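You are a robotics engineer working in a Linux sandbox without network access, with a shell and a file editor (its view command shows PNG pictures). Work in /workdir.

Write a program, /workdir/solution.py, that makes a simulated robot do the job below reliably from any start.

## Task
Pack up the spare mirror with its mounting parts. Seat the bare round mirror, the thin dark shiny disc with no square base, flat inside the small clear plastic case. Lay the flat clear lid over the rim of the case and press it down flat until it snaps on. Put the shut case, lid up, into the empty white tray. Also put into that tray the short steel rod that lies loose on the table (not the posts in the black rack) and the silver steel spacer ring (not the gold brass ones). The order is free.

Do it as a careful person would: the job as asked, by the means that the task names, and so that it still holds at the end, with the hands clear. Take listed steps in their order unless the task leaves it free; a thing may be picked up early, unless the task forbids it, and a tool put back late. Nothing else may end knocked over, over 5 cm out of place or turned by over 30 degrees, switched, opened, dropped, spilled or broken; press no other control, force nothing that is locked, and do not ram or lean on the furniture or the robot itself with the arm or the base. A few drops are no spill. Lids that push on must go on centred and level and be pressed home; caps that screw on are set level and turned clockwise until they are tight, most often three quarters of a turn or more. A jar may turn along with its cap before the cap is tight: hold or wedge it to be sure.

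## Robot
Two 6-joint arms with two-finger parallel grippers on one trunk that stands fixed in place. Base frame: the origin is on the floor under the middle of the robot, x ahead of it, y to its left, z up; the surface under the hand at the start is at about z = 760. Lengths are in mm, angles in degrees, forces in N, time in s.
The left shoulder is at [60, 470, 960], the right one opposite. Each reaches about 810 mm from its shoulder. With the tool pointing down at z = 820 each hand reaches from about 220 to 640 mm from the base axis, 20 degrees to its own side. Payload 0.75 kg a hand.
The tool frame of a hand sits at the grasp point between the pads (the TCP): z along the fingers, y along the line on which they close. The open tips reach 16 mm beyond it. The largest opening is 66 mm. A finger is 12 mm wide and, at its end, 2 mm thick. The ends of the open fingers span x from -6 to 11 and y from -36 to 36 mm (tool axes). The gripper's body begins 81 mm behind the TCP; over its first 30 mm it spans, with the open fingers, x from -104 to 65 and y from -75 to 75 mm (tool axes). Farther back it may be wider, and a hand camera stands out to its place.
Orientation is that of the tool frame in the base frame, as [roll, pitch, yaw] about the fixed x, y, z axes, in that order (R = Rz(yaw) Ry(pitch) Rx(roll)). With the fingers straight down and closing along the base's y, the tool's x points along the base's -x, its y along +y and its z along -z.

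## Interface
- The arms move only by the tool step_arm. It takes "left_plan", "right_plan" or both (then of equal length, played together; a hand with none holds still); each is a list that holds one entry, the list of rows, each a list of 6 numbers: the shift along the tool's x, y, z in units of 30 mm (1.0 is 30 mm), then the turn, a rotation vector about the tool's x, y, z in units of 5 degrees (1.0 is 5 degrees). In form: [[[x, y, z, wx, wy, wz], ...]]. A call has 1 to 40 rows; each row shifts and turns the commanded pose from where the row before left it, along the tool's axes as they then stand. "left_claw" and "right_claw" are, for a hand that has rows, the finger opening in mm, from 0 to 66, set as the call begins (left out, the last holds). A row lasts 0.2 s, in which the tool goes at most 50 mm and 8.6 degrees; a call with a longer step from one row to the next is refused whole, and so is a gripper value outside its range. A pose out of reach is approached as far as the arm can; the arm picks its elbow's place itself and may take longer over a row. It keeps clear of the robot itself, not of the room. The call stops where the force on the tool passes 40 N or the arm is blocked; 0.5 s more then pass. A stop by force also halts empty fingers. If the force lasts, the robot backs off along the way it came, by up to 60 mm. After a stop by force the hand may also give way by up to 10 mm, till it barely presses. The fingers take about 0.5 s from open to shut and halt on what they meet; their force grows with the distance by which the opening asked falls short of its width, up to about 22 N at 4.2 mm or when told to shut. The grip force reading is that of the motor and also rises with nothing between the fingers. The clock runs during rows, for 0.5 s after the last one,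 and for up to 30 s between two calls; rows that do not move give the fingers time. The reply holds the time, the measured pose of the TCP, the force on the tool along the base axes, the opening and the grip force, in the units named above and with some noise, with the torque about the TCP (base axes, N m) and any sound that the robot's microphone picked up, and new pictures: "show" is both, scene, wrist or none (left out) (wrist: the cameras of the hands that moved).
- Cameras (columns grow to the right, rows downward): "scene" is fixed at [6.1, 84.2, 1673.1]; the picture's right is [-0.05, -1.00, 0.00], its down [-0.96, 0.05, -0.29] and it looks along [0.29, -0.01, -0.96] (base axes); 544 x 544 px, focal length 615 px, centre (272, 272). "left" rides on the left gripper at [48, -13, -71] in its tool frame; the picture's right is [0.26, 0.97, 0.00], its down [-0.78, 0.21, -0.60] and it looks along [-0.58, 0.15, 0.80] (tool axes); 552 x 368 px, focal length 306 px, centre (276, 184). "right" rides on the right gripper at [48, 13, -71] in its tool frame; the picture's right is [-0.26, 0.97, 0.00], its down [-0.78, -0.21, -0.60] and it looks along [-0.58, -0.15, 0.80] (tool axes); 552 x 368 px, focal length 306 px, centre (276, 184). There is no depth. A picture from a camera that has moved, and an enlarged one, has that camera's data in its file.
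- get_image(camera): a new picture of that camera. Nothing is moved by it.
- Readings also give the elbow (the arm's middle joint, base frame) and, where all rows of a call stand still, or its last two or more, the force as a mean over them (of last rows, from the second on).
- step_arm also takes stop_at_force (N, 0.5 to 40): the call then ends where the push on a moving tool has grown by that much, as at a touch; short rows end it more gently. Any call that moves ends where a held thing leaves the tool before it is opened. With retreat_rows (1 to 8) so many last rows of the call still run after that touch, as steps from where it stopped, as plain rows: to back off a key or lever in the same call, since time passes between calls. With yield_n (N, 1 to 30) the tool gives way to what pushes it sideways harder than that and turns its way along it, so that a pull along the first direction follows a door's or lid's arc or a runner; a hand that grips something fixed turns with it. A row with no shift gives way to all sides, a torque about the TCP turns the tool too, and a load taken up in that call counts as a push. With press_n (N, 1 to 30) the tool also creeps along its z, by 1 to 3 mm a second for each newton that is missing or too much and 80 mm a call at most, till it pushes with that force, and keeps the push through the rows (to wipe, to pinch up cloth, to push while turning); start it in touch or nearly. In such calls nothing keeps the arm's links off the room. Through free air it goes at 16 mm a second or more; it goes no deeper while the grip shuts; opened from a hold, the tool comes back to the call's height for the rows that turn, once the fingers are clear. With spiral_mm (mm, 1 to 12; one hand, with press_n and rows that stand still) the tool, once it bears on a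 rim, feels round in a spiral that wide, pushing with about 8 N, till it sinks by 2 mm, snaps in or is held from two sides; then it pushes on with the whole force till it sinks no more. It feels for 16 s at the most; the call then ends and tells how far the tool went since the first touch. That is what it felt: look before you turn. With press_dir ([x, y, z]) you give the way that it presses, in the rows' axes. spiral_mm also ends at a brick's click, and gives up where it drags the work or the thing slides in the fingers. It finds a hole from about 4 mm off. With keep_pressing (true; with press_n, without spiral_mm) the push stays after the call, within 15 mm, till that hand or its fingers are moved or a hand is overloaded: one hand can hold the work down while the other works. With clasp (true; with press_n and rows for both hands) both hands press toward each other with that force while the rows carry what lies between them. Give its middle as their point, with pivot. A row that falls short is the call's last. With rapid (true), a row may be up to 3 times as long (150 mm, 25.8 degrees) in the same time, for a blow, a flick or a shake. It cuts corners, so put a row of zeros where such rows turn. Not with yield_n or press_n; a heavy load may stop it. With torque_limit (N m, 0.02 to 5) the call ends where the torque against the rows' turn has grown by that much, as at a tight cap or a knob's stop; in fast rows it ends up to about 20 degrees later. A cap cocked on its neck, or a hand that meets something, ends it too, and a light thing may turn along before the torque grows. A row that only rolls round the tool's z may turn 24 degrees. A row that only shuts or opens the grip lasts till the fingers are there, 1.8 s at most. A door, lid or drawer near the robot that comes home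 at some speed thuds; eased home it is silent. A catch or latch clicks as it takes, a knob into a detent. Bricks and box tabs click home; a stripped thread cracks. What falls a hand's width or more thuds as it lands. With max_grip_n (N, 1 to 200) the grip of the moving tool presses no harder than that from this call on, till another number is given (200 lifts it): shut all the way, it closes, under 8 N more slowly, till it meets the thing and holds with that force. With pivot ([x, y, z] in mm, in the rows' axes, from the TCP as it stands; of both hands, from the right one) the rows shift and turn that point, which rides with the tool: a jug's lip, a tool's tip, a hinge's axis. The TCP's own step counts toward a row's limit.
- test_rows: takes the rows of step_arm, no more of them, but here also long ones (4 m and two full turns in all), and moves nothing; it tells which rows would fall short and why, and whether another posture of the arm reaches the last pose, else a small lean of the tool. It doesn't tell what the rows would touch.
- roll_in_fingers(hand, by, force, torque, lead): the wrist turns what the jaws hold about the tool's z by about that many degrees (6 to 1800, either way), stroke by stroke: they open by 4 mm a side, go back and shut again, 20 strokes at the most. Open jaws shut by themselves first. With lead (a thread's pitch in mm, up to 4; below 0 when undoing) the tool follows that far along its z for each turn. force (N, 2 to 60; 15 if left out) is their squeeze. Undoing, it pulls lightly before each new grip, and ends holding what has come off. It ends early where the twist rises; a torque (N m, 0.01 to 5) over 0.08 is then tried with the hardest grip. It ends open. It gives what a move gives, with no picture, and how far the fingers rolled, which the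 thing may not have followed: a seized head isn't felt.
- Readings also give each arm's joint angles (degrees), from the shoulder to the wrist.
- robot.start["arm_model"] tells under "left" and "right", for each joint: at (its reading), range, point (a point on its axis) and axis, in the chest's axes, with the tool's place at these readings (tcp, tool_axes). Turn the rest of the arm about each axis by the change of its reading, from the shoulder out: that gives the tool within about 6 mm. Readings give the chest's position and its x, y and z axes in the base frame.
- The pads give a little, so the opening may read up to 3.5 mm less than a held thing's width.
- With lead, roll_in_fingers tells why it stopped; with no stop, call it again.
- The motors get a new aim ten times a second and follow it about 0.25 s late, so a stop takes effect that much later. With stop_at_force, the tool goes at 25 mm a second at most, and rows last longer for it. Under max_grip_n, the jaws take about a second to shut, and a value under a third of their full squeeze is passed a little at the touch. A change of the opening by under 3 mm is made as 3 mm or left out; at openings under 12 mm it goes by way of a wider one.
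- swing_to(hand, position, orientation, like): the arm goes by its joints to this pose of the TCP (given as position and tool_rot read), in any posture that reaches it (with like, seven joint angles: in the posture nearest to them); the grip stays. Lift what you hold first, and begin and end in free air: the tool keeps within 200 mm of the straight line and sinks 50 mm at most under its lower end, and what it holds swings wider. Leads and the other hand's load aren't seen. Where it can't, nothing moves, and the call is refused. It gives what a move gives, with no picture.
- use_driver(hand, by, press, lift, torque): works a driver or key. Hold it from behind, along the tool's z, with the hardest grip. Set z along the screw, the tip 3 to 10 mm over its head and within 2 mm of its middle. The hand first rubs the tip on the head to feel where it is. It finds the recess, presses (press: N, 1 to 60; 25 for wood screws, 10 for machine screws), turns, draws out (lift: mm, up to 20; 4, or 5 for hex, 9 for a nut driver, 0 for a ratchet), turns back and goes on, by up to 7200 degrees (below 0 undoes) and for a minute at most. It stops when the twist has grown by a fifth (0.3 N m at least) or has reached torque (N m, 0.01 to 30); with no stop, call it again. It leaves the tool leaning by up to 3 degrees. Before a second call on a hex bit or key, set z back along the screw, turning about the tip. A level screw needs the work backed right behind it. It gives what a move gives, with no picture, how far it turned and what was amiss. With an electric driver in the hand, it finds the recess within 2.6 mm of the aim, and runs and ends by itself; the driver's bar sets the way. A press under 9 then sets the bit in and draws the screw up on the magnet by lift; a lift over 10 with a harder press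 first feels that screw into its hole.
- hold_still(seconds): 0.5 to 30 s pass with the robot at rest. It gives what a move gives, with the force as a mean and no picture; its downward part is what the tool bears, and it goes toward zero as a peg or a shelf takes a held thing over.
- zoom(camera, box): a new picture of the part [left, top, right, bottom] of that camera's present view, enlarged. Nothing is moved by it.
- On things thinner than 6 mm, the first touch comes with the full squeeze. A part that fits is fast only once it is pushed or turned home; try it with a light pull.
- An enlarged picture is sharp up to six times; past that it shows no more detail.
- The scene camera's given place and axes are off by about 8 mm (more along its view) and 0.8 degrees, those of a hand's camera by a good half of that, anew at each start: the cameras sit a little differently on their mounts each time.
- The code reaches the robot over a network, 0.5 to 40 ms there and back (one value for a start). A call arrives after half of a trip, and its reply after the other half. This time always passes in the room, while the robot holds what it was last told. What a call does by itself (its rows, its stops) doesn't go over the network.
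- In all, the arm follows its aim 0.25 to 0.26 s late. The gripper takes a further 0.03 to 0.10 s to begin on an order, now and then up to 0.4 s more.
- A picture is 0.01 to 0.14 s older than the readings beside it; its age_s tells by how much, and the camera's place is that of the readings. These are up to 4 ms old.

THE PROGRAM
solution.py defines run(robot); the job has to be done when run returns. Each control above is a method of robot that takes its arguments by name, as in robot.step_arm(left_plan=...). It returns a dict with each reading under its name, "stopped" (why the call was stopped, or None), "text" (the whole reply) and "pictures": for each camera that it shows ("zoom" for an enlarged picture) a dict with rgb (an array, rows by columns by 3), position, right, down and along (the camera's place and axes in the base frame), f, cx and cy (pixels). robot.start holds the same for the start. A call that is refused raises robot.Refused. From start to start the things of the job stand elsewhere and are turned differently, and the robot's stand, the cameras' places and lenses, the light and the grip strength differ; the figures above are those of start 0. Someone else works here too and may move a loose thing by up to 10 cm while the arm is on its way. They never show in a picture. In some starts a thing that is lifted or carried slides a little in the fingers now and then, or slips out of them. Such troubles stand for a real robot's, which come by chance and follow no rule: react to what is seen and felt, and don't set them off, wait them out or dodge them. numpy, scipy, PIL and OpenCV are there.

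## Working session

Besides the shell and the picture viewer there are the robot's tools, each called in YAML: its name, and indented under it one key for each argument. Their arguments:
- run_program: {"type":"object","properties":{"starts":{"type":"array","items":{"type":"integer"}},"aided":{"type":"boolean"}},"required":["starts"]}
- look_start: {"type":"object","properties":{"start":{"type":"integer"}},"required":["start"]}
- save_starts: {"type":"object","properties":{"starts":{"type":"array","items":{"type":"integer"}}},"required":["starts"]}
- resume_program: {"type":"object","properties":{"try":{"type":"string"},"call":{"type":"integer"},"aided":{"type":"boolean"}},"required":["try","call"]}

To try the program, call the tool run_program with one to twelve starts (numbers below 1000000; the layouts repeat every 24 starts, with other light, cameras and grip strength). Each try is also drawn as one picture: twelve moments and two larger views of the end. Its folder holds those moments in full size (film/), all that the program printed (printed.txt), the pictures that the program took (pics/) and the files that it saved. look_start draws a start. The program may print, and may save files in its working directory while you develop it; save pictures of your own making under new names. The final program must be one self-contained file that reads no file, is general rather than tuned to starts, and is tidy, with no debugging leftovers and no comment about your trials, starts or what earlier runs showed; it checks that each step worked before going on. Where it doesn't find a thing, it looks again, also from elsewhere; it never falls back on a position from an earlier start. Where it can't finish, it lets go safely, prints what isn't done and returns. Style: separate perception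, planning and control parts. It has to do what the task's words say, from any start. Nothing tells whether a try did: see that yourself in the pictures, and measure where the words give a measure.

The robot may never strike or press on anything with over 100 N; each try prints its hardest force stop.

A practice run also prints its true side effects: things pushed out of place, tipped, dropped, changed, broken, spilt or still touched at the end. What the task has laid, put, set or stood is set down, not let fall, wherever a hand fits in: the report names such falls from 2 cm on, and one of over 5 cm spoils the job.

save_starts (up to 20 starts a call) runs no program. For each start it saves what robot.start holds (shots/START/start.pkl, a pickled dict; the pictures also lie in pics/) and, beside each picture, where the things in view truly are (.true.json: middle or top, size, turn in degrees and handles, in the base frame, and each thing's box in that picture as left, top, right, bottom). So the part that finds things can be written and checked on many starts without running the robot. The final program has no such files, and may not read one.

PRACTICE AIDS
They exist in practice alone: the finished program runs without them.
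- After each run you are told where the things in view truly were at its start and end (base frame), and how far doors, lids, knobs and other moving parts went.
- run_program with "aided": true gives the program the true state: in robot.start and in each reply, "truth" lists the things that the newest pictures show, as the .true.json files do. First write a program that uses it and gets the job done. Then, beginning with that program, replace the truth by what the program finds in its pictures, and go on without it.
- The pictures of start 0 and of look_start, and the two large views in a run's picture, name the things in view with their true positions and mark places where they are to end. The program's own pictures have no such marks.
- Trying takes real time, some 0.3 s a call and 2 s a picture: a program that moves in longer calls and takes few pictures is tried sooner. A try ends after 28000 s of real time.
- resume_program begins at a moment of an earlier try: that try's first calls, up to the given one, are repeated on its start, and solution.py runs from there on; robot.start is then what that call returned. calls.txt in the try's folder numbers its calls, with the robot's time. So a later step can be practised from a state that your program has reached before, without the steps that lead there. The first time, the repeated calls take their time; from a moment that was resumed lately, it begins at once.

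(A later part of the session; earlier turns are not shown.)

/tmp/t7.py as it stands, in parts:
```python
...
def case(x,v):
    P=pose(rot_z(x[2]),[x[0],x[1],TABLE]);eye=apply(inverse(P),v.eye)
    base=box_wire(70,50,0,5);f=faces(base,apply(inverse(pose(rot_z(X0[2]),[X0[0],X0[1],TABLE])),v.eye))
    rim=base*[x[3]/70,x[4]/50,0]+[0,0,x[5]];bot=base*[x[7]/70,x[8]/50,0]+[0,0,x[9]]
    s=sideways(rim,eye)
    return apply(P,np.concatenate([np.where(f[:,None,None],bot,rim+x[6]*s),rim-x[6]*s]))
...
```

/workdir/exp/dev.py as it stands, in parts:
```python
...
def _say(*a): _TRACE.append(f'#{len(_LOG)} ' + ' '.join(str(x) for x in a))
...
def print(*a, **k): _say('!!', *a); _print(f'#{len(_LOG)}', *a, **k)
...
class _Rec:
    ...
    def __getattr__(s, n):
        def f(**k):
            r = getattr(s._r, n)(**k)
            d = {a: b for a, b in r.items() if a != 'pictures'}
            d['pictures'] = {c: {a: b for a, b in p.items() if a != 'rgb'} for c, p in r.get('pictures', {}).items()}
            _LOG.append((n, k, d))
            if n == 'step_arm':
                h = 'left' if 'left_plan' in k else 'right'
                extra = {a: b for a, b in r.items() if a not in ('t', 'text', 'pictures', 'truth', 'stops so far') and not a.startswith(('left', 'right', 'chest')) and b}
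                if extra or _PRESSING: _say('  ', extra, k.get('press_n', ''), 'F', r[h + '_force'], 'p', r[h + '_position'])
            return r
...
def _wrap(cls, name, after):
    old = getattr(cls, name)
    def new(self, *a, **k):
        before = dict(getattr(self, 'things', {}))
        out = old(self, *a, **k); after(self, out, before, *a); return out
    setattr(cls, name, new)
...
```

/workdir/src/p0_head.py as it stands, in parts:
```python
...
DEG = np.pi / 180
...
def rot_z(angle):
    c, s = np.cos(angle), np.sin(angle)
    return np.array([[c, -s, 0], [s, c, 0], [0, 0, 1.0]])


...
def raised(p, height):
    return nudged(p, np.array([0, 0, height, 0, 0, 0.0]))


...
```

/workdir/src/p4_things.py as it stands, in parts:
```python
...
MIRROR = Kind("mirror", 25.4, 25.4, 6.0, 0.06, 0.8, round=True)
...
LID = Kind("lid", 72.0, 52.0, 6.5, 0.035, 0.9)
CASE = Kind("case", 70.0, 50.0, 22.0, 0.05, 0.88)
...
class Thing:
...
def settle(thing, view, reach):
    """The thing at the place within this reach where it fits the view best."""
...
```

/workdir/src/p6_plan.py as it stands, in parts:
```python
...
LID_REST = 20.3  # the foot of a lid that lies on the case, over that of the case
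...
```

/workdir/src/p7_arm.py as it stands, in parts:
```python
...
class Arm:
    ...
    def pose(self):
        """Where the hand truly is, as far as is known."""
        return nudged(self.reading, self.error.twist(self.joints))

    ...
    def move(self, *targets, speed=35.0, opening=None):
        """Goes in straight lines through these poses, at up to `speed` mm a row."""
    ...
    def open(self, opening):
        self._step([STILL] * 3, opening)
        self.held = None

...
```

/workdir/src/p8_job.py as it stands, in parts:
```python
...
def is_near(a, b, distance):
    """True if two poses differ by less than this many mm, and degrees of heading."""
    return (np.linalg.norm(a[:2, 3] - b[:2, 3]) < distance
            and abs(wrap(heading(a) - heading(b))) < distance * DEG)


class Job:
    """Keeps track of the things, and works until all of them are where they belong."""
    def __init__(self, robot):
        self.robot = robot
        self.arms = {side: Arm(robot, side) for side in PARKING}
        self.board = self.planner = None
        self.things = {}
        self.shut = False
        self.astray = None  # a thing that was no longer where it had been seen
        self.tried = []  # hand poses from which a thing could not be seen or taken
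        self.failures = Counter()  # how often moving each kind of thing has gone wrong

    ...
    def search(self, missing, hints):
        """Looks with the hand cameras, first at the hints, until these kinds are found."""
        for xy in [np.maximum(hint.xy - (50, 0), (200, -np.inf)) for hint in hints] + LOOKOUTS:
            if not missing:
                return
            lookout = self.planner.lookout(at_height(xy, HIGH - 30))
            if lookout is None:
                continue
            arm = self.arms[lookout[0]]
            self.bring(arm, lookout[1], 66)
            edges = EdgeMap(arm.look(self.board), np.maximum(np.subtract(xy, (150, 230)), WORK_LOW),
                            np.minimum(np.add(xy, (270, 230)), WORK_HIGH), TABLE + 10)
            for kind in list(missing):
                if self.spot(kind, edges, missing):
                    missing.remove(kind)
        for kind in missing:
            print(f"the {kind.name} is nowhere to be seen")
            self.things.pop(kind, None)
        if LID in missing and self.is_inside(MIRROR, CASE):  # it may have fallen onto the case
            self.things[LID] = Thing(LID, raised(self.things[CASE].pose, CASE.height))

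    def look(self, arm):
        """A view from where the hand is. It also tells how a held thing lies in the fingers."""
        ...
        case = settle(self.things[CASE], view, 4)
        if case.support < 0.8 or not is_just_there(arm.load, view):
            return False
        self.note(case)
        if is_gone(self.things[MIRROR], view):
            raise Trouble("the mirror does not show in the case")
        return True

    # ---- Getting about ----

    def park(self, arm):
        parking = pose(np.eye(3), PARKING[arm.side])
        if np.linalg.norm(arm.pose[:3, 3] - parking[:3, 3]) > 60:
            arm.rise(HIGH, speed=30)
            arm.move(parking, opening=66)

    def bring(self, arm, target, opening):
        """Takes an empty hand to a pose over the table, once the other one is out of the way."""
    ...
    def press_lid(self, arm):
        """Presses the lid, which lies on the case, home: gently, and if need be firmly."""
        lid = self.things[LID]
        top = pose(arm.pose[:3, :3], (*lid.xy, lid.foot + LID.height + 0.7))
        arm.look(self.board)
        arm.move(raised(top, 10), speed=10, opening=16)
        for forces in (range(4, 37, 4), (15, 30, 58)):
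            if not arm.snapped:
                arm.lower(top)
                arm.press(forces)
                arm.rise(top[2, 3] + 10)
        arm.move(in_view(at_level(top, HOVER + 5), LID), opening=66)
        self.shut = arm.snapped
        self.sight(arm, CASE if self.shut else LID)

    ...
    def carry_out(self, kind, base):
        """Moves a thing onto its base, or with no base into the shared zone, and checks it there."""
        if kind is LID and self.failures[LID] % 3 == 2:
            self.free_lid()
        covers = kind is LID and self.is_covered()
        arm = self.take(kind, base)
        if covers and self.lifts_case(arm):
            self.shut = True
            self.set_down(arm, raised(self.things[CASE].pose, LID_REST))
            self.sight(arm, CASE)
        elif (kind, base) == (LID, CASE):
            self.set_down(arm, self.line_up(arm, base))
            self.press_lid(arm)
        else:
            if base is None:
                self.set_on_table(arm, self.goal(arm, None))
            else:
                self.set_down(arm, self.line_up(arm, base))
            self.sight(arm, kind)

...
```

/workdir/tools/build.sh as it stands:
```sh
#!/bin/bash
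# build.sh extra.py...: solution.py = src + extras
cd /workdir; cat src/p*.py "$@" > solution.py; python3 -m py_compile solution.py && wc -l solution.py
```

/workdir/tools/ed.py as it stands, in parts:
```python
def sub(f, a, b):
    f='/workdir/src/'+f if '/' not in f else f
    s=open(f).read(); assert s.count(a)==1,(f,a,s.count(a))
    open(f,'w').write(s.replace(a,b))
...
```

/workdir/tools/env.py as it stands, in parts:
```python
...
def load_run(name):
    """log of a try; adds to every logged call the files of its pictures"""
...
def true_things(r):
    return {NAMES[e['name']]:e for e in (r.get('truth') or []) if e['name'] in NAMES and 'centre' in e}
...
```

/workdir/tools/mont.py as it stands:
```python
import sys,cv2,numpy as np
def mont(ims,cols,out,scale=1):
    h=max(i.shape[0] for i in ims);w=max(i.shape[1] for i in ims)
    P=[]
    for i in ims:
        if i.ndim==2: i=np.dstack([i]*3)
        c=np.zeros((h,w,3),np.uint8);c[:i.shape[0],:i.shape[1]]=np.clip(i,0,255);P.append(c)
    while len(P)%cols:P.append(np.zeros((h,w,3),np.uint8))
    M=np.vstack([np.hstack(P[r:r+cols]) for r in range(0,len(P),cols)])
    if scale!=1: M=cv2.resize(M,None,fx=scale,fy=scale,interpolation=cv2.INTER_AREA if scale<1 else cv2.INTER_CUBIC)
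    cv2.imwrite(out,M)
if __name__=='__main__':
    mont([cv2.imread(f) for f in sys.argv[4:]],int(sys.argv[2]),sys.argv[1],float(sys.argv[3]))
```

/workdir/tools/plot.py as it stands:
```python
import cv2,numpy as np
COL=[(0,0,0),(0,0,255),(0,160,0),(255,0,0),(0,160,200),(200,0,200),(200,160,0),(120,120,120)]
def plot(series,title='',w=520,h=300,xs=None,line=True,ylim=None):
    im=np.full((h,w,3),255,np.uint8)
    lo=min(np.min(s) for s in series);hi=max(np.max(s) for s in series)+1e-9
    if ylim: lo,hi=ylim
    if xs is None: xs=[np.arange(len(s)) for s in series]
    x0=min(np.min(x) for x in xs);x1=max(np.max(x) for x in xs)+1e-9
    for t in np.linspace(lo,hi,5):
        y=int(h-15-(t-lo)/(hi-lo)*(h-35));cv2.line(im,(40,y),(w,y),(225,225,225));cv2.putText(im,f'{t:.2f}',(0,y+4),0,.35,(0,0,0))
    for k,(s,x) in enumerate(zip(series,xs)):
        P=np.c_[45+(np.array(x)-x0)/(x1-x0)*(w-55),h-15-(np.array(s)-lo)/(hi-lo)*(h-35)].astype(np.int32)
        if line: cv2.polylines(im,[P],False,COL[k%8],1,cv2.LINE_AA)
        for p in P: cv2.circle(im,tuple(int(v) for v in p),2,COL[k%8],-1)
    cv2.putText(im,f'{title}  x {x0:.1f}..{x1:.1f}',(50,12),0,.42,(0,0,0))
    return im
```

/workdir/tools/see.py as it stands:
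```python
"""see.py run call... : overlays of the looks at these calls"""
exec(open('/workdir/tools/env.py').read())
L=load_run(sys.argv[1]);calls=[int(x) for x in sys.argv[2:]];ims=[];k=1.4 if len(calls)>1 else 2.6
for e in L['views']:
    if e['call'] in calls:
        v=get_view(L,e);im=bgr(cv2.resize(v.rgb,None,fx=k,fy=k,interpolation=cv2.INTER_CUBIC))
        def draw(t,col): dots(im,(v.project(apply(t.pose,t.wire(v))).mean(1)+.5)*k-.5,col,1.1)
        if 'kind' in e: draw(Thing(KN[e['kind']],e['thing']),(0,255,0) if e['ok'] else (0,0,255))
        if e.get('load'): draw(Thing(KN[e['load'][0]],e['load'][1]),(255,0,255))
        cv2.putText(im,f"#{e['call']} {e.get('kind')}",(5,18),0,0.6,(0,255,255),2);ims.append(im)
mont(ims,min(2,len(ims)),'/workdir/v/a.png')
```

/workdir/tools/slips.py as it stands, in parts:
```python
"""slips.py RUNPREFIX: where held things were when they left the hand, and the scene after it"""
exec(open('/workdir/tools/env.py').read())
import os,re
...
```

```bash
cd /workdir && cat tools/ed.py && python3 - <<'EOF'
exec(open('tools/ed.py').read())
sub('src/p8_job.py','''        self.shut = False
        self.astray''','''        self.shut = False
        self.askew = 0  # how often the lid has been found off its seat
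        self.astray''')
sub('src/p8_job.py','''    # ---- Getting about ----
''','''    def sight_seat(self, arm):
        """Looks at the lid on the case. True if it lies centred and square, ready to be pressed on."""
        view = arm.look(self.board)
        seat = Thing(LID, raised(settle(self.things[CASE], view, 4).pose, LID_REST))
        seated = is_near(settle(seat, view, 5).pose, seat.pose, 1.6 + 0.2 * self.askew)
        self.askew += not seated
        return seated

    # ---- Getting about ----
''')
sub('src/p8_job.py','''        arm.look(self.board)
        arm.move(raised(top, 10), speed=10, opening=16)''','''        arm.move(raised(top, 10), speed=10, opening=16)''')
sub('src/p8_job.py','''            self.press_lid(arm)
''','''            if self.sight_seat(arm) or arm.snapped:
                self.press_lid(arm)
''')
EOF
cat >> exp/dev.py <<'EOF'
_wrap(Job, 'sight_seat', lambda j, o, b, arm: _say('  seat', o))
EOF
cat exp/firm.py exp/drop.py exp/wall.py; grep -n "seat\|sight_seat" src/p8_job.py
```

```text
def sub(f, a, b):
    f='/workdir/src/'+f if '/' not in f else f
    s=open(f).read(); assert s.count(a)==1,(f,a,s.count(a))
    open(f,'w').write(s.replace(a,b))
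def between(f, a, b, new):
    """replace from the start of a up to the start of b (b=None: the end)"""
    f='/workdir/src/'+f if '/' not in f else f
    s=open(f).read(); assert s.count(a)==1,(f,a,s.count(a)); i=s.index(a); j=len(s) if b is None else s.index(b,i+1)
    open(f,'w').write(s[:i]+new+s[j:])
# ---- DEV: skip the gentle push, and do not hear the snap on odd tries
_p2 = Arm.press
def _p3(a, forces):
    forces = list(forces)
    if len(forces) > 4: return
    _p2(a, forces)
Arm.press = _p3
_pl = Job.press_lid
_DEAF = []
def _pl2(j, arm):
    sight = j.sight
    j.sight = lambda *a: None
    try: _pl(j, arm)
    finally: del j.sight
    _say('snapped', j.shut)
    j.shut = False
    j.sight(arm, LID)
Job.press_lid = _pl2
# ---- DEV: every kind falls once on its way
_DROPPED = set()
_lu = Job.line_up
def _lu2(j, arm, base):
    kind = arm.held.kind
    if kind not in _DROPPED:
        _DROPPED.add(kind)
        rng = np.random.default_rng(int(abs(j.robot.start['right_position'][0] * 1000 + j.robot.start['left_force'][0] * 10)) + KINDS.index(kind))
        f = rng.uniform(0.2, 1.0)
        goal = j.goal(arm, base)
        mid = nudged(arm.load.pose, twist_between(arm.load.pose, goal) * f)
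        j.carry(arm, mid)
        print(f'DROP {kind.name} at {f:.2f} {arm.load.xy.round()} goal {goal[:2, 3].round()}')
        arm._step([STILL] * 4, min(66, kind.width + 12))
        raise Trouble('dropped')
    return _lu(j, arm, base)
Job.line_up = _lu2
# ---- DEV: only rod and spacer; the rod is left along the tray's wall, the spacer on its rim
_DROPPED = set()
_un = Job.undone
Job.undone = lambda j: [p for p in _un(j) if p[1] in (ROD, SPACER)]
_lu = Job.line_up
def _lu2(j, arm, base):
    kind = arm.held.kind
    if kind not in _DROPPED:
        _DROPPED.add(kind)
        rng = np.random.default_rng(int(abs(j.robot.start['right_position'][0] * 1000 + j.robot.start['left_force'][0] * 10)) + KINDS.index(kind))
        tray, opts = j.things[TRAY], []
        for x, y, t in ((0, 1, 0), (0, -1, 0), (1, 0, 90), (-1, 0, 90)):
            gap = 7.0 if kind is ROD else rng.uniform(-7, 7)
            along = rng.uniform(-20, 20)
            for flip in (0, 180):
                p = tray.pose @ pose(rot_z((t + flip) * DEG), (x * (75 + gap) + abs(y) * along, y * (55 + gap) + abs(x) * along, 0))
                if kind is SPACER: p[:3, :3] = arm.load.pose[:3, :3]
                h = p @ inverse(arm.held.pose)
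                c = j.planner.hand_cost(arm.side, h[None], 30, [])[0] + np.linalg.norm(p[:2, 3] - arm.load.xy) / 30
                if j.planner.reaches(arm.side, h): opts.append((c, p))
        p = min(opts, key=lambda o: o[0])[1]
        j.carry(arm, p); j.look(arm)
        if kind is ROD: arm.lower(raised(p, 18) @ inverse(arm.held.pose))
        else: j.carry(arm, p)
        print(f'DROP {kind.name} at 0.00 {arm.load.xy.round()}')
        arm._step([STILL] * 6, kind.width + 6)
        raise Trouble('dropped')
    return _lu(j, arm, base)
Job.line_up = _lu2
45:        self.askew = 0  # how often the lid has been found off its seat
207:    def sight_seat(self, arm):
210:        seat = Thing(LID, raised(settle(self.things[CASE], view, 4).pose, LID_REST))
211:        seated = is_near(settle(seat, view, 5).pose, seat.pose, 1.6 + 0.2 * self.askew)
212:        self.askew += not seated
213:        return seated
396:            if self.sight_seat(arm) or arm.snapped:
```

```bash
cd /workdir && cat > exp/askew.py <<'EOF'
# ---- DEV: only mirror and lid; the lid is first laid off its seat
_un = Job.undone
Job.undone = lambda j: [p for p in _un(j) if p[1] in (MIRROR, LID)]
_lu, _N = Job.line_up, []
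def _lu2(j, arm, base):
    goal = _lu(j, arm, base)
    if arm.held.kind is LID and len(_N) < 2:
        _N.append(1)
        rng = np.random.default_rng(int(abs(j.robot.start['right_position'][0] * 1000 + j.robot.start['left_force'][0] * 10)) + len(_N))
        a, r, t = rng.uniform(0, 6.28), rng.uniform(2, 9), rng.normal() * 3
        print(f'ASKEW {r * np.cos(a):.1f} {r * np.sin(a):.1f} turn {t:.1f}')
        goal = goal @ pose(rot_z(t * DEG), (r * np.cos(a), r * np.sin(a), 0))
    return goal
Job.line_up = _lu2
EOF
tools/build.sh exp/dev.py exp/askew.py
```

```text
2093 solution.py
```

run_program:
  starts: [24,25,26,27,28,29]
  aided: true

```text
start 24: the program ran to its end; ended at 198 s after 138 calls; force stops 0; side effects: none; picture: runs/032_start24/film.png
truly, at the start (base frame, mm): round mirror middle [259.0, -66.0, 763.0], turned -166.0 degrees; edge case top [337.0, 15.0, 764.0], turned -5.0 degrees; clear optics case middle [337.0, 15.0, 771.0], turned -5.0 degrees; drying tray top [353.0, 292.0, 761.0], turned -178.0 degrees; steel post middle [357.0, 162.0, 766.0], turned 91.0 degrees; drying tray middle [353.0, 292.0, 769.0], turned -178.0 degrees; steel spacer middle [225.0, 101.0, 765.0], turned -66.0 degrees; lid middle [535.0, 385.0, 943.0], turned -90.0 degrees; lid middle [520.0, 210.0, 810.0], turned -90.0 degrees; deionised water bottle middle [535.0, 385.0, 854.0], turned -90.0 degrees; long optical post middle [510.0, -20.0, 803.0], turned -90.0 degrees; lab beaker middle [535.0, 290.0, 807.0], turned -90.0 degrees; optics case lid middle [350.0, -140.0, 763.0], turned -90.0 degrees; short optical post middle [510.0, -60.0, 791.0], turned -90.0 degrees; crystal jar middle [520.0, 210.0, 786.0], turned -90.0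 degrees; post rack middle [510.0, -80.0, 773.0], turned -90.0 degrees
truly, at the end (base frame, mm): round mirror middle [339.0, 14.0, 767.0], turned -81.0 degrees; edge case top [339.0, 16.0, 764.0], turned -5.0 degrees; clear optics case middle [339.0, 16.0, 771.0], turned -5.0 degrees; drying tray top [353.0, 292.0, 761.0], turned -178.0 degrees; steel post middle [357.0, 162.0, 766.0], turned 91.0 degrees; drying tray middle [353.0, 292.0, 769.0], turned -178.0 degrees; steel spacer middle [225.0, 101.0, 765.0], turned -66.0 degrees; lid middle [535.0, 385.0, 943.0], turned -90.0 degrees; waveplate lever middle [564.0, -429.0, 854.0], turned to -0.0 degrees (shut 0.0, open 46.0); deionised water bottle middle [535.0, 385.0, 854.0], turned -90.0 degrees; cured mirror middle [483.0, -400.0, 768.0], turned -98.0 degrees; hex key middle [485.0, -540.0, 762.0], turned -90.0 degrees; upper mirror knob middle [517.0, -232.0, 862.0], turned to 0.0 degrees (shut 0.0, open 120.0); filter wheel middle [584.0, -618.0, 845.0], turned to 0.0 degrees (shut 0.0, open 270.0); lab beaker middle [535.0, 290.0, 807.0], turned -90.0 degrees; lower mirror knob middle [541.0, -208.0, 828.0], turned to 0.0 degrees (shut 0.0, open 120.0)
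truly, parts that move: upper mirror knob turns from 0 (shut) to 120 (open) degrees: 0 at the start, 0 to 0 on the way, 0 at the end; lower mirror knob turns from 0 (shut) to 120 (open) degrees: 0 at the start, 0 to 0 on the way, 0 at the end; waveplate lever turns from 0 (shut) to 46 (open) degrees: -0 at the start, -0 to -0 on the way, -0 at the end; filter wheel turns from 0 (shut) to 270 (open) degrees: 0 at the start, 0 to 0 on the way, 0 at the end
#52 ASKEW 1.1 -5.3 turn -3.6
#82 ASKEW -7.9 3.0 turn 1.3
#138 the job is done
calls 138 pics 44 cpu 13

start 25: the program ran to its end; ended at 120 s after 84 calls; force stops 0; side effects: none; picture: runs/032_start25/film.png
truly, at the start (base frame, mm): round mirror middle [229.0, -42.0, 763.0], turned 43.0 degrees; edge case top [318.0, -22.0, 764.0], turned -25.0 degrees; clear optics case middle [318.0, -22.0, 771.0], turned -25.0 degrees; drying tray top [281.0, 209.0, 761.0], turned -121.0 degrees; steel post middle [416.0, 19.0, 766.0], turned -70.0 degrees; drying tray middle [281.0, 209.0, 769.0], turned -121.0 degrees; steel spacer middle [340.0, 49.0, 765.0], turned 122.0 degrees; optics case lid middle [350.0, -140.0, 763.0], turned -90.0 degrees; lid middle [520.0, 210.0, 810.0], turned -90.0 degrees; lid middle [535.0, 385.0, 943.0], turned -90.0 degrees; upper mirror knob middle [517.0, -232.0, 862.0], turned to 0.0 degrees (shut 0.0, open 120.0); crystal jar middle [520.0, 210.0, 786.0], turned -90.0 degrees; long optical post middle [510.0, -20.0, 803.0], turned -90.0 degrees; short optical post middle [510.0, -60.0, 791.0], turned -90.0 degrees; lab beaker middle [535.0, 290.0, 807.0], turned -90.0 degrees; thumbscrew middle [508.0, 133.0, 775.0], turned -90.0 degrees
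truly, at the end (base frame, mm): round mirror middle [324.0, -22.0, 767.0], turned 108.0 degrees; edge case top [321.0, -21.0, 764.0], turned -26.0 degrees; clear optics case middle [321.0, -21.0, 771.0], turned -26.0 degrees; drying tray top [281.0, 209.0, 761.0], turned -121.0 degrees; steel post middle [416.0, 19.0, 766.0], turned -70.0 degrees; drying tray middle [281.0, 209.0, 769.0], turned -121.0 degrees; steel spacer middle [340.0, 49.0, 765.0], turned 122.0 degrees; lid middle [535.0, 385.0, 943.0], turned -90.0 degrees; deionised water bottle middle [535.0, 385.0, 854.0], turned -90.0 degrees; waveplate lever middle [564.0, -429.0, 854.0], turned to -0.0 degrees (shut 0.0, open 46.0); cured mirror middle [483.0, -400.0, 768.0], turned -98.0 degrees; hex key middle [485.0, -540.0, 762.0], turned -90.0 degrees; upper mirror knob middle [517.0, -232.0, 862.0], turned to 0.0 degrees (shut 0.0, open 120.0); filter wheel middle [584.0, -618.0, 845.0], turned to 0.0 degrees (shut 0.0, open 270.0); lab beaker middle [535.0, 290.0, 807.0], turned -90.0 degrees; beam shutter middle [560.0, -692.0, 865.0], slid to 0.0 (shut 0.0, open 25.0)
truly, parts that move: upper mirror knob turns from 0 (shut) to 120 (open) degrees: 0 at the start, 0 to 0 on the way, 0 at the end; lower mirror knob turns from 0 (shut) to 120 (open) degrees: 0 at the start, 0 to 0 on the way, 0 at the end; filter wheel turns from 0 (shut) to 270 (open) degrees: 0 at the start, 0 to 0 on the way, 0 at the end; waveplate lever turns from 0 (shut) to 46 (open) degrees: -0 at the start, -0 to -0 on the way, -0 at the end; beam shutter slides from 0 (shut) to 25 (open) mm: 0 at the start, 0 to 0 on the way, 0 at the end
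#50 ASKEW 2.1 -0.1 turn -0.5
#84 the job is done
calls 84 pics 27 cpu 10

start 26: the program ran to its end; ended at 244 s after 151 calls; force stops 0; side effects: none; picture: runs/032_start26/film.png
truly, at the start (base frame, mm): round mirror middle [229.0, -107.0, 763.0], turned -36.0 degrees; edge case top [339.0, 78.0, 764.0], turned -126.0 degrees; clear optics case middle [339.0, 78.0, 771.0], turned -126.0 degrees; drying tray top [392.0, 219.0, 761.0], turned 86.0 degrees; steel post middle [448.0, -49.0, 766.0], turned -60.0 degrees; drying tray middle [392.0, 219.0, 769.0], turned 86.0 degrees; steel spacer middle [278.0, 3.0, 765.0], turned 42.0 degrees; optics case lid middle [350.0, -140.0, 763.0], turned -90.0 degrees; long optical post middle [510.0, -20.0, 803.0], turned -90.0 degrees; short optical post middle [510.0, -60.0, 791.0], turned -90.0 degrees; post rack middle [510.0, -80.0, 773.0], turned -90.0 degrees; upper mirror knob middle [517.0, -232.0, 862.0], turned to 0.0 degrees (shut 0.0, open 120.0); lid middle [535.0, 385.0, 943.0], turned -90.0 degrees; lower mirror knob middle [541.0, -208.0, 828.0], turned to 0.0 degrees (shut 0.0, open 120.0); lid middle [520.0, 210.0, 810.0], turned -90.0 degrees; thumbscrew middle [508.0, 87.0, 775.0], turned -90.0 degrees
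truly, at the end (base frame, mm): round mirror middle [338.0, 11.0, 767.0], turned -10.0 degrees; edge case top [339.0, 11.0, 764.0], turned 119.0 degrees; clear optics case middle [339.0, 11.0, 771.0], turned 119.0 degrees; drying tray top [392.0, 219.0, 761.0], turned 86.0 degrees; steel post middle [448.0, -49.0, 766.0], turned -60.0 degrees; drying tray middle [392.0, 219.0, 769.0], turned 86.0 degrees; steel spacer middle [278.0, 3.0, 765.0], turned 42.0 degrees; waveplate lever middle [564.0, -428.0, 854.0], turned to -0.0 degrees (shut 0.0, open 46.0); cured mirror middle [483.0, -400.0, 768.0], turned -98.0 degrees; hex key middle [485.0, -540.0, 762.0], turned -90.0 degrees; upper mirror knob middle [517.0, -232.0, 862.0], turned to 0.0 degrees (shut 0.0, open 120.0); filter wheel middle [584.0, -618.0, 845.0], turned to 0.0 degrees (shut 0.0, open 270.0); lab beaker middle [535.0, 290.0, 807.0], turned -90.0 degrees; lower mirror knob middle [541.0, -208.0, 828.0], turned to 0.0 degrees (shut 0.0, open 120.0); lid middle [520.0, 210.0, 810.0], turned -90.0 degrees; crystal jar middle [520.0, 210.0, 786.0], turned -90.0 degrees
truly, parts that move: upper mirror knob turns from 0 (shut) to 120 (open) degrees: 0 at the start, 0 to 0 on the way, 0 at the end; lower mirror knob turns from 0 (shut) to 120 (open) degrees: 0 at the start, 0 to 0 on the way, 0 at the end; waveplate lever turns from 0 (shut) to 46 (open) degrees: -0 at the start, -0 to -0 on the way, -0 at the end; filter wheel turns from 0 (shut) to 270 (open) degrees: 0 at the start, 0 to 0 on the way, 0 at the end
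#72 ASKEW -2.7 -7.1 turn 3.8
#99 ASKEW 0.2 3.1 turn 2.7
#151 the job is done
calls 151 pics 45 cpu 16

start 27: the program ran to its end; ended at 435 s after 271 calls; force stops 0; side effects: none; picture: runs/032_start27/film.png
truly, at the start (base frame, mm): round mirror middle [258.0, -41.0, 763.0], turned 148.0 degrees; edge case top [386.0, -26.0, 764.0], turned -102.0 degrees; clear optics case middle [386.0, -26.0, 771.0], turned -102.0 degrees; drying tray top [327.0, 306.0, 761.0], turned 64.0 degrees; steel post middle [456.0, 186.0, 766.0], turned 174.0 degrees; drying tray middle [327.0, 306.0, 769.0], turned 64.0 degrees; steel spacer middle [349.0, 55.0, 765.0], turned 172.0 degrees; long optical post middle [510.0, -20.0, 803.0], turned -90.0 degrees; optics case lid middle [350.0, -140.0, 763.0], turned -90.0 degrees; short optical post middle [510.0, -60.0, 791.0], turned -90.0 degrees; post rack middle [510.0, -80.0, 773.0], turned -90.0 degrees; thumbscrew middle [508.0, 87.0, 775.0], turned -90.0 degrees; lid middle [535.0, 385.0, 943.0], turned -90.0 degrees; thumbscrew middle [532.0, 64.0, 775.0], turned -90.0 degrees; screw tray middle [520.0, 100.0, 771.0], turned -90.0 degrees; thumbscrew middle [508.0, 133.0, 775.0], turned -90.0 degrees
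truly, at the end (base frame, mm): round mirror middle [267.0, 0.0, 767.0], turned 176.0 degrees; edge case top [270.0, 9.0, 764.0], turned 179.0 degrees; clear optics case middle [270.0, 9.0, 771.0], turned 179.0 degrees; drying tray top [327.0, 306.0, 761.0], turned 64.0 degrees; steel post middle [456.0, 186.0, 766.0], turned 174.0 degrees; drying tray middle [327.0, 306.0, 769.0], turned 64.0 degrees; steel spacer middle [349.0, 55.0, 765.0], turned 172.0 degrees; waveplate lever middle [564.0, -429.0, 854.0], turned to -0.0 degrees (shut 0.0, open 46.0); cured mirror middle [483.0, -400.0, 768.0], turned -98.0 degrees; hex key middle [485.0, -540.0, 762.0], turned -90.0 degrees; filter wheel middle [584.0, -618.0, 845.0], turned to 0.0 degrees (shut 0.0, open 270.0); lab beaker middle [535.0, 290.0, 807.0], turned -90.0 degrees; beam shutter middle [560.0, -692.0, 865.0], slid to 0.0 (shut 0.0, open 25.0); lid middle [520.0, 210.0, 810.0], turned -90.0 degrees; crystal jar middle [520.0, 210.0, 786.0], turned -90.0 degrees
truly, parts that move: upper mirror knob turns from 0 (shut) to 120 (open) degrees: 0 at the start, 0 to 0 on the way, 0 at the end; lower mirror knob turns from 0 (shut) to 120 (open) degrees: 0 at the start, 0 to 0 on the way, 0 at the end; waveplate lever turns from 0 (shut) to 46 (open) degrees: -0 at the start, -0 to -0 on the way, -0 at the end; filter wheel turns from 0 (shut) to 270 (open) degrees: 0 at the start, 0 to 0 on the way, 0 at the end; beam shutter slides from 0 (shut) to 25 (open) mm: 0 at the start, 0 to 0 on the way, 0 at the end
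#75 ASKEW -3.7 -2.7 turn 6.4
#107 the case is not where it was
#159 the lid is nowhere to be seen
#205 ASKEW 0.1 8.9 turn -2.6
#271 the job is done
calls 271 pics 83 cpu 32

start 28: the program ran to its end; ended at 241 s after 164 calls; force stops 0; side effects: none; picture: runs/032_start28/film.png
truly, at the start (base frame, mm): round mirror middle [225.0, -63.0, 763.0], turned -105.0 degrees; edge case top [378.0, -26.0, 764.0], turned -163.0 degrees; clear optics case middle [378.0, -26.0, 771.0], turned -163.0 degrees; drying tray top [393.0, 250.0, 761.0], turned 12.0 degrees; steel post middle [293.0, 143.0, 766.0], turned -174.0 degrees; drying tray middle [393.0, 250.0, 769.0], turned 12.0 degrees; steel spacer middle [391.0, 133.0, 765.0], turned -174.0 degrees; lid middle [535.0, 385.0, 943.0], turned -90.0 degrees; deionised water bottle middle [535.0, 385.0, 854.0], turned -90.0 degrees; optics case lid middle [350.0, -140.0, 763.0], turned -90.0 degrees; long optical post middle [510.0, -20.0, 803.0], turned -90.0 degrees; lab beaker middle [535.0, 290.0, 807.0], turned -90.0 degrees; upper mirror knob middle [517.0, -232.0, 862.0], turned to 0.0 degrees (shut 0.0, open 120.0); short optical post middle [510.0, -60.0, 791.0], turned -90.0 degrees; post rack middle [510.0, -80.0, 773.0], turned -90.0 degrees; lid middle [520.0, 210.0, 810.0], turned -90.0 degrees
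truly, at the end (base frame, mm): round mirror middle [273.0, 5.0, 767.0], turned -2.0 degrees; edge case top [274.0, 5.0, 764.0], turned -179.0 degrees; clear optics case middle [274.0, 5.0, 771.0], turned -179.0 degrees; drying tray top [393.0, 250.0, 761.0], turned 12.0 degrees; steel post middle [293.0, 143.0, 766.0], turned -174.0 degrees; drying tray middle [393.0, 250.0, 769.0], turned 12.0 degrees; steel spacer middle [391.0, 133.0, 765.0], turned -174.0 degrees; lid middle [535.0, 385.0, 943.0], turned -90.0 degrees; waveplate lever middle [564.0, -429.0, 854.0], turned to -0.0 degrees (shut 0.0, open 46.0); deionised water bottle middle [535.0, 385.0, 854.0], turned -90.0 degrees; cured mirror middle [483.0, -400.0, 768.0], turned -98.0 degrees; hex key middle [485.0, -540.0, 762.0], turned -90.0 degrees; upper mirror knob middle [517.0, -232.0, 862.0], turned to 0.0 degrees (shut 0.0, open 120.0); filter wheel middle [584.0, -618.0, 845.0], turned to 0.0 degrees (shut 0.0, open 270.0); lab beaker middle [535.0, 290.0, 807.0], turned -90.0 degrees; beam shutter middle [560.0, -692.0, 865.0], slid to 0.0 (shut 0.0, open 25.0)
truly, parts that move: upper mirror knob turns from 0 (shut) to 120 (open) degrees: 0 at the start, 0 to 0 on the way, 0 at the end; lower mirror knob turns from 0 (shut) to 120 (open) degrees: 0 at the start, 0 to 0 on the way, 0 at the end; waveplate lever turns from 0 (shut) to 46 (open) degrees: -0 at the start, -0 to -0 on the way, -0 at the end; filter wheel turns from 0 (shut) to 270 (open) degrees: 0 at the start, 0 to 0 on the way, 0 at the end; beam shutter slides from 0 (shut) to 25 (open) mm: 0 at the start, 0 to 0 on the way, 0 at the end
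#72 ASKEW -1.4 -2.3 turn -2.5
#103 ASKEW -7.8 -1.0 turn 2.8
#164 the job is done
calls 164 pics 51 cpu 17

start 29: the program ran to its end; ended at 233 s after 155 calls; force stops 0; side effects: none; picture: runs/032_start29/film.png
truly, at the start (base frame, mm): round mirror middle [317.0, -63.0, 763.0], turned 11.0 degrees; edge case top [404.0, -46.0, 764.0], turned 67.0 degrees; clear optics case middle [404.0, -46.0, 771.0], turned 67.0 degrees; drying tray top [362.0, 221.0, 761.0], turned 158.0 degrees; steel post middle [352.0, 60.0, 766.0], turned -100.0 degrees; drying tray middle [362.0, 221.0, 769.0], turned 158.0 degrees; steel spacer middle [280.0, 62.0, 765.0], turned 27.0 degrees; optics case lid middle [350.0, -140.0, 763.0], turned -90.0 degrees; long optical post middle [510.0, -20.0, 803.0], turned -90.0 degrees; short optical post middle [510.0, -60.0, 791.0], turned -90.0 degrees; lid middle [520.0, 210.0, 810.0], turned -90.0 degrees; post rack middle [510.0, -80.0, 773.0], turned -90.0 degrees; crystal jar middle [520.0, 210.0, 786.0], turned -90.0 degrees; lower mirror knob middle [541.0, -208.0, 828.0], turned to 0.0 degrees (shut 0.0, open 120.0); lab beaker middle [535.0, 290.0, 807.0], turned -90.0 degrees; thumbscrew middle [508.0, 133.0, 775.0], turned -90.0 degrees
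truly, at the end (base frame, mm): round mirror middle [273.0, 9.0, 767.0], turned 146.0 degrees; edge case top [272.0, 12.0, 764.0], turned 0.0 degrees; clear optics case middle [272.0, 12.0, 771.0], turned 0.0 degrees; drying tray top [362.0, 221.0, 761.0], turned 158.0 degrees; steel post middle [352.0, 60.0, 766.0], turned -100.0 degrees; drying tray middle [362.0, 221.0, 769.0], turned 158.0 degrees; steel spacer middle [280.0, 62.0, 765.0], turned 27.0 degrees; waveplate lever middle [564.0, -428.0, 854.0], turned to -0.0 degrees (shut 0.0, open 46.0); cured mirror middle [483.0, -400.0, 768.0], turned -98.0 degrees; hex key middle [485.0, -540.0, 762.0], turned -90.0 degrees; upper mirror knob middle [517.0, -232.0, 862.0], turned to 0.0 degrees (shut 0.0, open 120.0); filter wheel middle [584.0, -618.0, 845.0], turned to 0.0 degrees (shut 0.0, open 270.0); lab beaker middle [535.0, 290.0, 807.0], turned -90.0 degrees; lower mirror knob middle [541.0, -208.0, 828.0], turned to 0.0 degrees (shut 0.0, open 120.0); lid middle [520.0, 210.0, 810.0], turned -90.0 degrees; crystal jar middle [520.0, 210.0, 786.0], turned -90.0 degrees
truly, parts that move: lower mirror knob turns from 0 (shut) to 120 (open) degrees: 0 at the start, 0 to 0 on the way, 0 at the end; waveplate lever turns from 0 (shut) to 46 (open) degrees: -0 at the start, -0 to -0 on the way, -0 at the end; upper mirror knob turns from 0 (shut) to 120 (open) degrees: 0 at the start, 0 to 0 on the way, 0 at the end; filter wheel turns from 0 (shut) to 270 (open) degrees: 0 at the start, 0 to 0 on the way, 0 at the end
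#69 ASKEW -3.3 -7.4 turn 3.9
#98 ASKEW -0.5 4.2 turn 3.3
#155 the job is done
calls 155 pics 47 cpu 15
```

```bash
cd /workdir && tools/build.sh exp/dev.py; for s in 24 25 26 27 28 29; do echo == $s; sed -n '/PLAN lid/,$p' runs/032_start$s/trace.txt | grep -E "seat|!!|snap|lifts|PLAN|NO|stopped" | cut -c1-130; done
cat > /tmp/l3.py <<'EOF'
exec(open('/workdir/tools/env.py').read())
for s in sys.argv[1:]:
    L=load_run(s)
    last={}
    for i,(n,k,r) in enumerate(L['log']):
        t=true_things(r)
        if 'LID' in t and 'CASE' in t and r['pictures']:
            a,b=t['LID'],t['CASE'];d=np.subtract(a['centre'],b['centre']);
            key=(round(d[0],1),round(d[1],1),round(d[2],1),round((a['yaw']-b['yaw']+90)%180-90,1))
            if np.hypot(*d[:2])<15 and d[2]<16 and key!=last.get('k'): print(s,i+1,key);last['k']=key
EOF
python3 /tmp/l3.py 032_start24 032_start25 032_start26 032_start27 032_start28 032_start29
```

```text
2079 solution.py
== 24
#34 PLAN lid -> case right cost 4.0
#52 !! ASKEW 1.1 -5.3 turn -3.6
#62   seat False
#62 PLAN lid -> case left cost 0.6
#76   lifts_case False
#82 !! ASKEW -7.9 3.0 turn 1.3
#90   seat False
#90 PLAN lid -> case left cost 0.2
#101   lifts_case False
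#113   seat True
#125    {'heard': 'snap'}  F [2.6, -4.1, 26.6] p [345.3, 13.2, 800.2]
#138 !! the job is done
== 25
#34 PLAN lid -> case right cost 0.9
#50 !! ASKEW 2.1 -0.1 turn -0.5
#59   seat True
#72    {'heard': 'snap'}  F [-3.6, -8.3, 19.8] p [323.0, -26.4, 802.1]
#84 !! the job is done
== 26
#56 PLAN lid -> case right cost 2.7
#72 !! ASKEW -2.7 -7.1 turn 3.8
#80   seat False
#80 PLAN lid -> case left cost 1.3
#93   lifts_case False
#99 !! ASKEW 0.2 3.1 turn 2.7
#105   seat False
#105 PLAN lid -> case left cost 1.0
#118   lifts_case False
#130   seat True
#139    {'heard': 'snap'}  F [5.0, -8.9, 20.3] p [341.8, 9.2, 800.4]
#151 !! the job is done
== 27
#59 PLAN lid -> case right cost 0.9
#75 !! ASKEW -3.7 -2.7 turn 6.4
#85   seat False
#85 PLAN lid -> case left cost 0.0
#100   lifts_case False
#103   l sees case: NO hand (253.3,75.4,801.3 y1.3 t2.2) 
#105   l sees case: NO hand (275.5,-43.5,798.5 y1.2 t2.3) 
#107   l sees case: NO hand (299.5,97.2,801.0 y1.2 t2.6) 
#107 !! the case is not where it was
#127   spot lid: NO
#129   spot lid: NO
#133   spot lid: NO
#135   spot lid: NO
#137   spot lid: NO
#141   spot lid: NO
#143   spot lid: NO
#145   spot lid: NO
#147   spot lid: NO
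#149   spot lid: NO
#151   spot lid: NO
#153   spot lid: NO
#157   spot lid: NO
#159   spot lid: NO
#159 !! the lid is nowhere to be seen
#159 PLAN case -> None left cost 1.2
#183 PLAN lid -> case left cost 0.0
#187   l sees lid: NO hand (260.2,-1.4,793.3 y3.7 t0.2) 
#187 PLAN lid -> case left cost 0.0
#199   lifts_case False
#205 !! ASKEW 0.1 8.9 turn -2.6
#216   seat False
#216 PLAN lid -> case left cost 0.0
#230   lifts_case False
#246   seat True
#258    {'heard': 'snap'}  F [2.6, -3.6, 27.1] p [273.0, 7.3, 803.0]
#271 !! the job is done
== 28
#57 PLAN lid -> case right cost 0.9
#72 !! ASKEW -1.4 -2.3 turn -2.5
#81   seat False
#81 PLAN lid -> case left cost 0.0
#97   lifts_case False
#103 !! ASKEW -7.8 -1.0 turn 2.8
#111   seat False
#111 PLAN lid -> case left cost 0.0
#122   lifts_case False
#135   seat True
#149    {'heard': 'snap'}  F [1.2, -2.5, 28.8] p [271.9, -3.8, 801.7]
#164 !! the job is done
== 29
#53 PLAN lid -> case right cost 0.9
#69 !! ASKEW -3.3 -7.4 turn 3.9
#78   seat False
#78 PLAN lid -> case left cost 0.0
#92   lifts_case False
#98 !! ASKEW -0.5 4.2 turn 3.3
#107   seat False
#107 PLAN lid -> case left cost 0.0
#117   lifts_case False
#130   seat True
#142    {'heard': 'snap'}  F [0.0, -1.1, 20.6] p [278.0, 12.0, 800.8]
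#155 !! the job is done
032_start24 62 (np.float64(1.0), np.float64(-5.0), np.float64(13.0), -4.0)
032_start24 90 (np.float64(-8.0), np.float64(3.0), np.float64(11.0), 1.0)
032_start24 113 (np.float64(0.0), np.float64(0.0), np.float64(13.0), 0.0)
032_start24 129 (np.float64(0.0), np.float64(0.0), np.float64(12.0), 0.0)
032_start25 59 (np.float64(-1.0), np.float64(-1.0), np.float64(13.0), 0.0)
032_start25 76 (np.float64(0.0), np.float64(0.0), np.float64(12.0), 0.0)
032_start26 80 (np.float64(-10.0), np.float64(-3.0), np.float64(14.0), 4.0)
032_start26 105 (np.float64(2.0), np.float64(2.0), np.float64(13.0), 3.0)
032_start26 130 (np.float64(0.0), np.float64(0.0), np.float64(13.0), 0.0)
032_start26 143 (np.float64(0.0), np.float64(0.0), np.float64(12.0), 1.0)
032_start27 85 (np.float64(-4.0), np.float64(-2.0), np.float64(13.0), 7.0)
032_start27 100 (np.float64(-4.0), np.float64(0.0), np.float64(13.0), 6.0)
032_start27 101 (np.float64(-3.0), np.float64(1.0), np.float64(14.0), 6.0)
032_start27 103 (np.float64(-4.0), np.float64(1.0), np.float64(13.0), 6.0)
032_start27 105 (np.float64(-4.0), np.float64(1.0), np.float64(13.0), 5.0)
032_start27 107 (np.float64(-4.0), np.float64(2.0), np.float64(13.0), 5.0)
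032_start27 109 (np.float64(-4.0), np.float64(-1.0), np.float64(13.0), 6.0)
032_start27 121 (np.float64(-4.0), np.float64(0.0), np.float64(13.0), 5.0)
032_start27 174 (np.float64(-3.0), np.float64(0.0), np.float64(13.0), 3.0)
032_start27 183 (np.float64(-4.0), np.float64(0.0), np.float64(13.0), 3.0)
032_start27 216 (np.float64(0.0), np.float64(8.0), np.float64(13.0), -3.0)
032_start27 246 (np.float64(1.0), np.float64(0.0), np.float64(13.0), 1.0)
032_start27 262 (np.float64(0.0), np.float64(0.0), np.float64(12.0), 1.0)
032_start28 81 (np.float64(-1.0), np.float64(-2.0), np.float64(14.0), -3.0)
032_start28 111 (np.float64(-9.0), np.float64(2.0), np.float64(11.0), 3.0)
032_start28 135 (np.float64(0.0), np.float64(-1.0), np.float64(13.0), -1.0)
032_start28 153 (np.float64(0.0), np.float64(0.0), np.float64(12.0), -1.0)
032_start29 78 (np.float64(-3.0), np.float64(-7.0), np.float64(13.0), 5.0)
032_start29 107 (np.float64(0.0), np.float64(4.0), np.float64(13.0), 2.0)
032_start29 130 (np.float64(0.0), np.float64(-1.0), np.float64(13.0), 0.0)
032_start29 146 (np.float64(0.0), np.float64(0.0), np.float64(12.0), 0.0)
```

```bash
cd /workdir && sed -n '/#85 /,/#127 /p' runs/032_start27/trace.txt | cut -c1-200; sed -n '/#159 PLAN/,/#216 /p' runs/032_start27/trace.txt | cut -c1-200; python3 tools/see.py 032_start27 85 94 100 101 103 109
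```

```text
#85   seat False
#85 PLAN lid -> case left cost 0.0
#91   l sees lid: (270.5,13.8,780.3 y7.5 t0.0) moved 0.6 s0.83 v1.00 hand (248.4,12.4,804.3 y7.4 t0.5) 
#93   l sees lid: (268.4,13.3,780.4 y7.7 t0.0) moved 2.1 s0.86 v1.00 hand (263.1,13.0,790.1 y7.4 t0.3) 
#97   lowered 4>3.4/5N 3>2.6/-6N 2>2.4/-5N 0>0.5/3N off [-0.4  0.5  0.5 -0.1  0.2 -0. ]
#98   grip w51.5
#100   lifts_case False
#101   held lid (8.9,-0.0,-0.8 y-0.4 t1.9) w51.5 
#103   held lid (9.6,-0.0,-1.1 y-0.4 t2.4) w51.5 
#103   l sees case: NO hand (253.3,75.4,801.3 y1.3 t2.2) 
#105   held lid (9.6,-0.0,-1.0 y-0.3 t2.4) w51.5 
#105   l sees case: NO hand (275.5,-43.5,798.5 y1.2 t2.3) 
#107   held lid (9.6,-0.0,-1.1 y-0.4 t2.4) w51.5 
#107   l sees case: NO hand (299.5,97.2,801.0 y1.2 t2.6) 
#107 !! the case is not where it was
#109   held lid (9.6,-0.0,-1.1 y-0.3 t2.5) w51.5 
#116   lowered 4>4.6/14N 4>4.8/-2N 2>3.5/18N 2>3.2/19N 0>3.0/24N off [ 0.6 -0.3  3.1  0.  -0.   0.1]
#127   spot tray: (328.3,298.7,760.1 y64.9 t0.0) s1.00
#159 PLAN case -> None left cost 1.2
#163   l sees case: (378.7,161.5,760.0 y32.7 t0.0) moved 0.4 s0.95 v1.00 hand (367.3,159.4,800.6 y32.7 t1.5) 
#165   l sees case: (378.3,161.3,760.0 y32.4 t0.0) moved 0.4 s0.92 v0.95 hand (378.8,162.9,784.8 y32.7 t0.4) 
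#170   lowered 4>5.4/5N 4>4.2/6N 2>2.8/6N 2>-0.1/3N 0>-1.1/6N off [-0.1  0.2 -1.1  0.   0.1  0. ]
#171   grip w49.4
#174   held case (0.3,0.0,-6.4 y-0.0 t0.2) w49.4 
#180   lowered 4>3.4/5N 2>1.7/3N 2>0.7/-6N 0>0.9/4N 0>-0.3/3N off [-1.   0.2 -0.3  0.1 -0.1  0.2]
#183   l sees case: (274.7,0.3,760.0 y0.6 t0.0) moved 0.7 s0.97 v1.00 hand (259.5,1.7,805.4 y0.2 t0.4) 
#183 PLAN lid -> case left cost 0.0
#185   l sees lid: (267.0,-0.1,782.0 y3.7 t0.0) moved 7.6 s0.89 v1.00 hand (249.8,1.1,806.0 y0.7 t0.5) 
#187   l sees lid: NO hand (260.2,-1.4,793.3 y3.7 t0.2) 
#187 PLAN lid -> case left cost 0.0
#190   l sees lid: (267.5,-0.1,781.9 y3.4 t0.0) moved 0.5 s0.92 v1.00 hand (245.6,-3.0,807.4 y3.7 t0.1) 
#192   l sees lid: (267.3,-0.0,781.8 y3.5 t0.0) moved 0.2 s0.83 v1.00 hand (258.5,-1.1,793.0 y3.2 t0.1) 
#196   lowered 4>4.8/4N 4>4.8/-6N 2>4.3/6N 2>-0.9/3N off [-0.7  1.4 -0.9  0.2  0.3 -0.2]
#197   grip w51.4
#199   lifts_case False
#200   held lid (9.3,-0.1,-2.3 y-0.6 t0.5) w51.4 
#202   held lid (10.7,-0.2,-2.5 y-0.5 t2.5) w51.4 
#202   l sees case: (274.0,-0.0,760.0 y0.1 t0.0) moved 0.7 s1.00 v0.40 hand (253.7,60.7,805.8 y1.1 t0.7) 
#205   is_just_there lid True
#205   is_gone mirror False
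#205   through lid True (274.5,0.5,760.0 y0.2 t0.0) moved 0.7 s0.90
#205 !! ASKEW 0.1 8.9 turn -2.6
#213   lowered 4>5.5/-6N 4>3.8/5N 2>3.3/4N 2>1.2/6N 0>1.0/9N 0>1.1/8N 0>1.2/7N 0>1.1/8N off [-0.  -2.2  1.1 -0.3 -0.4 -0.1]
#216   seat False
```

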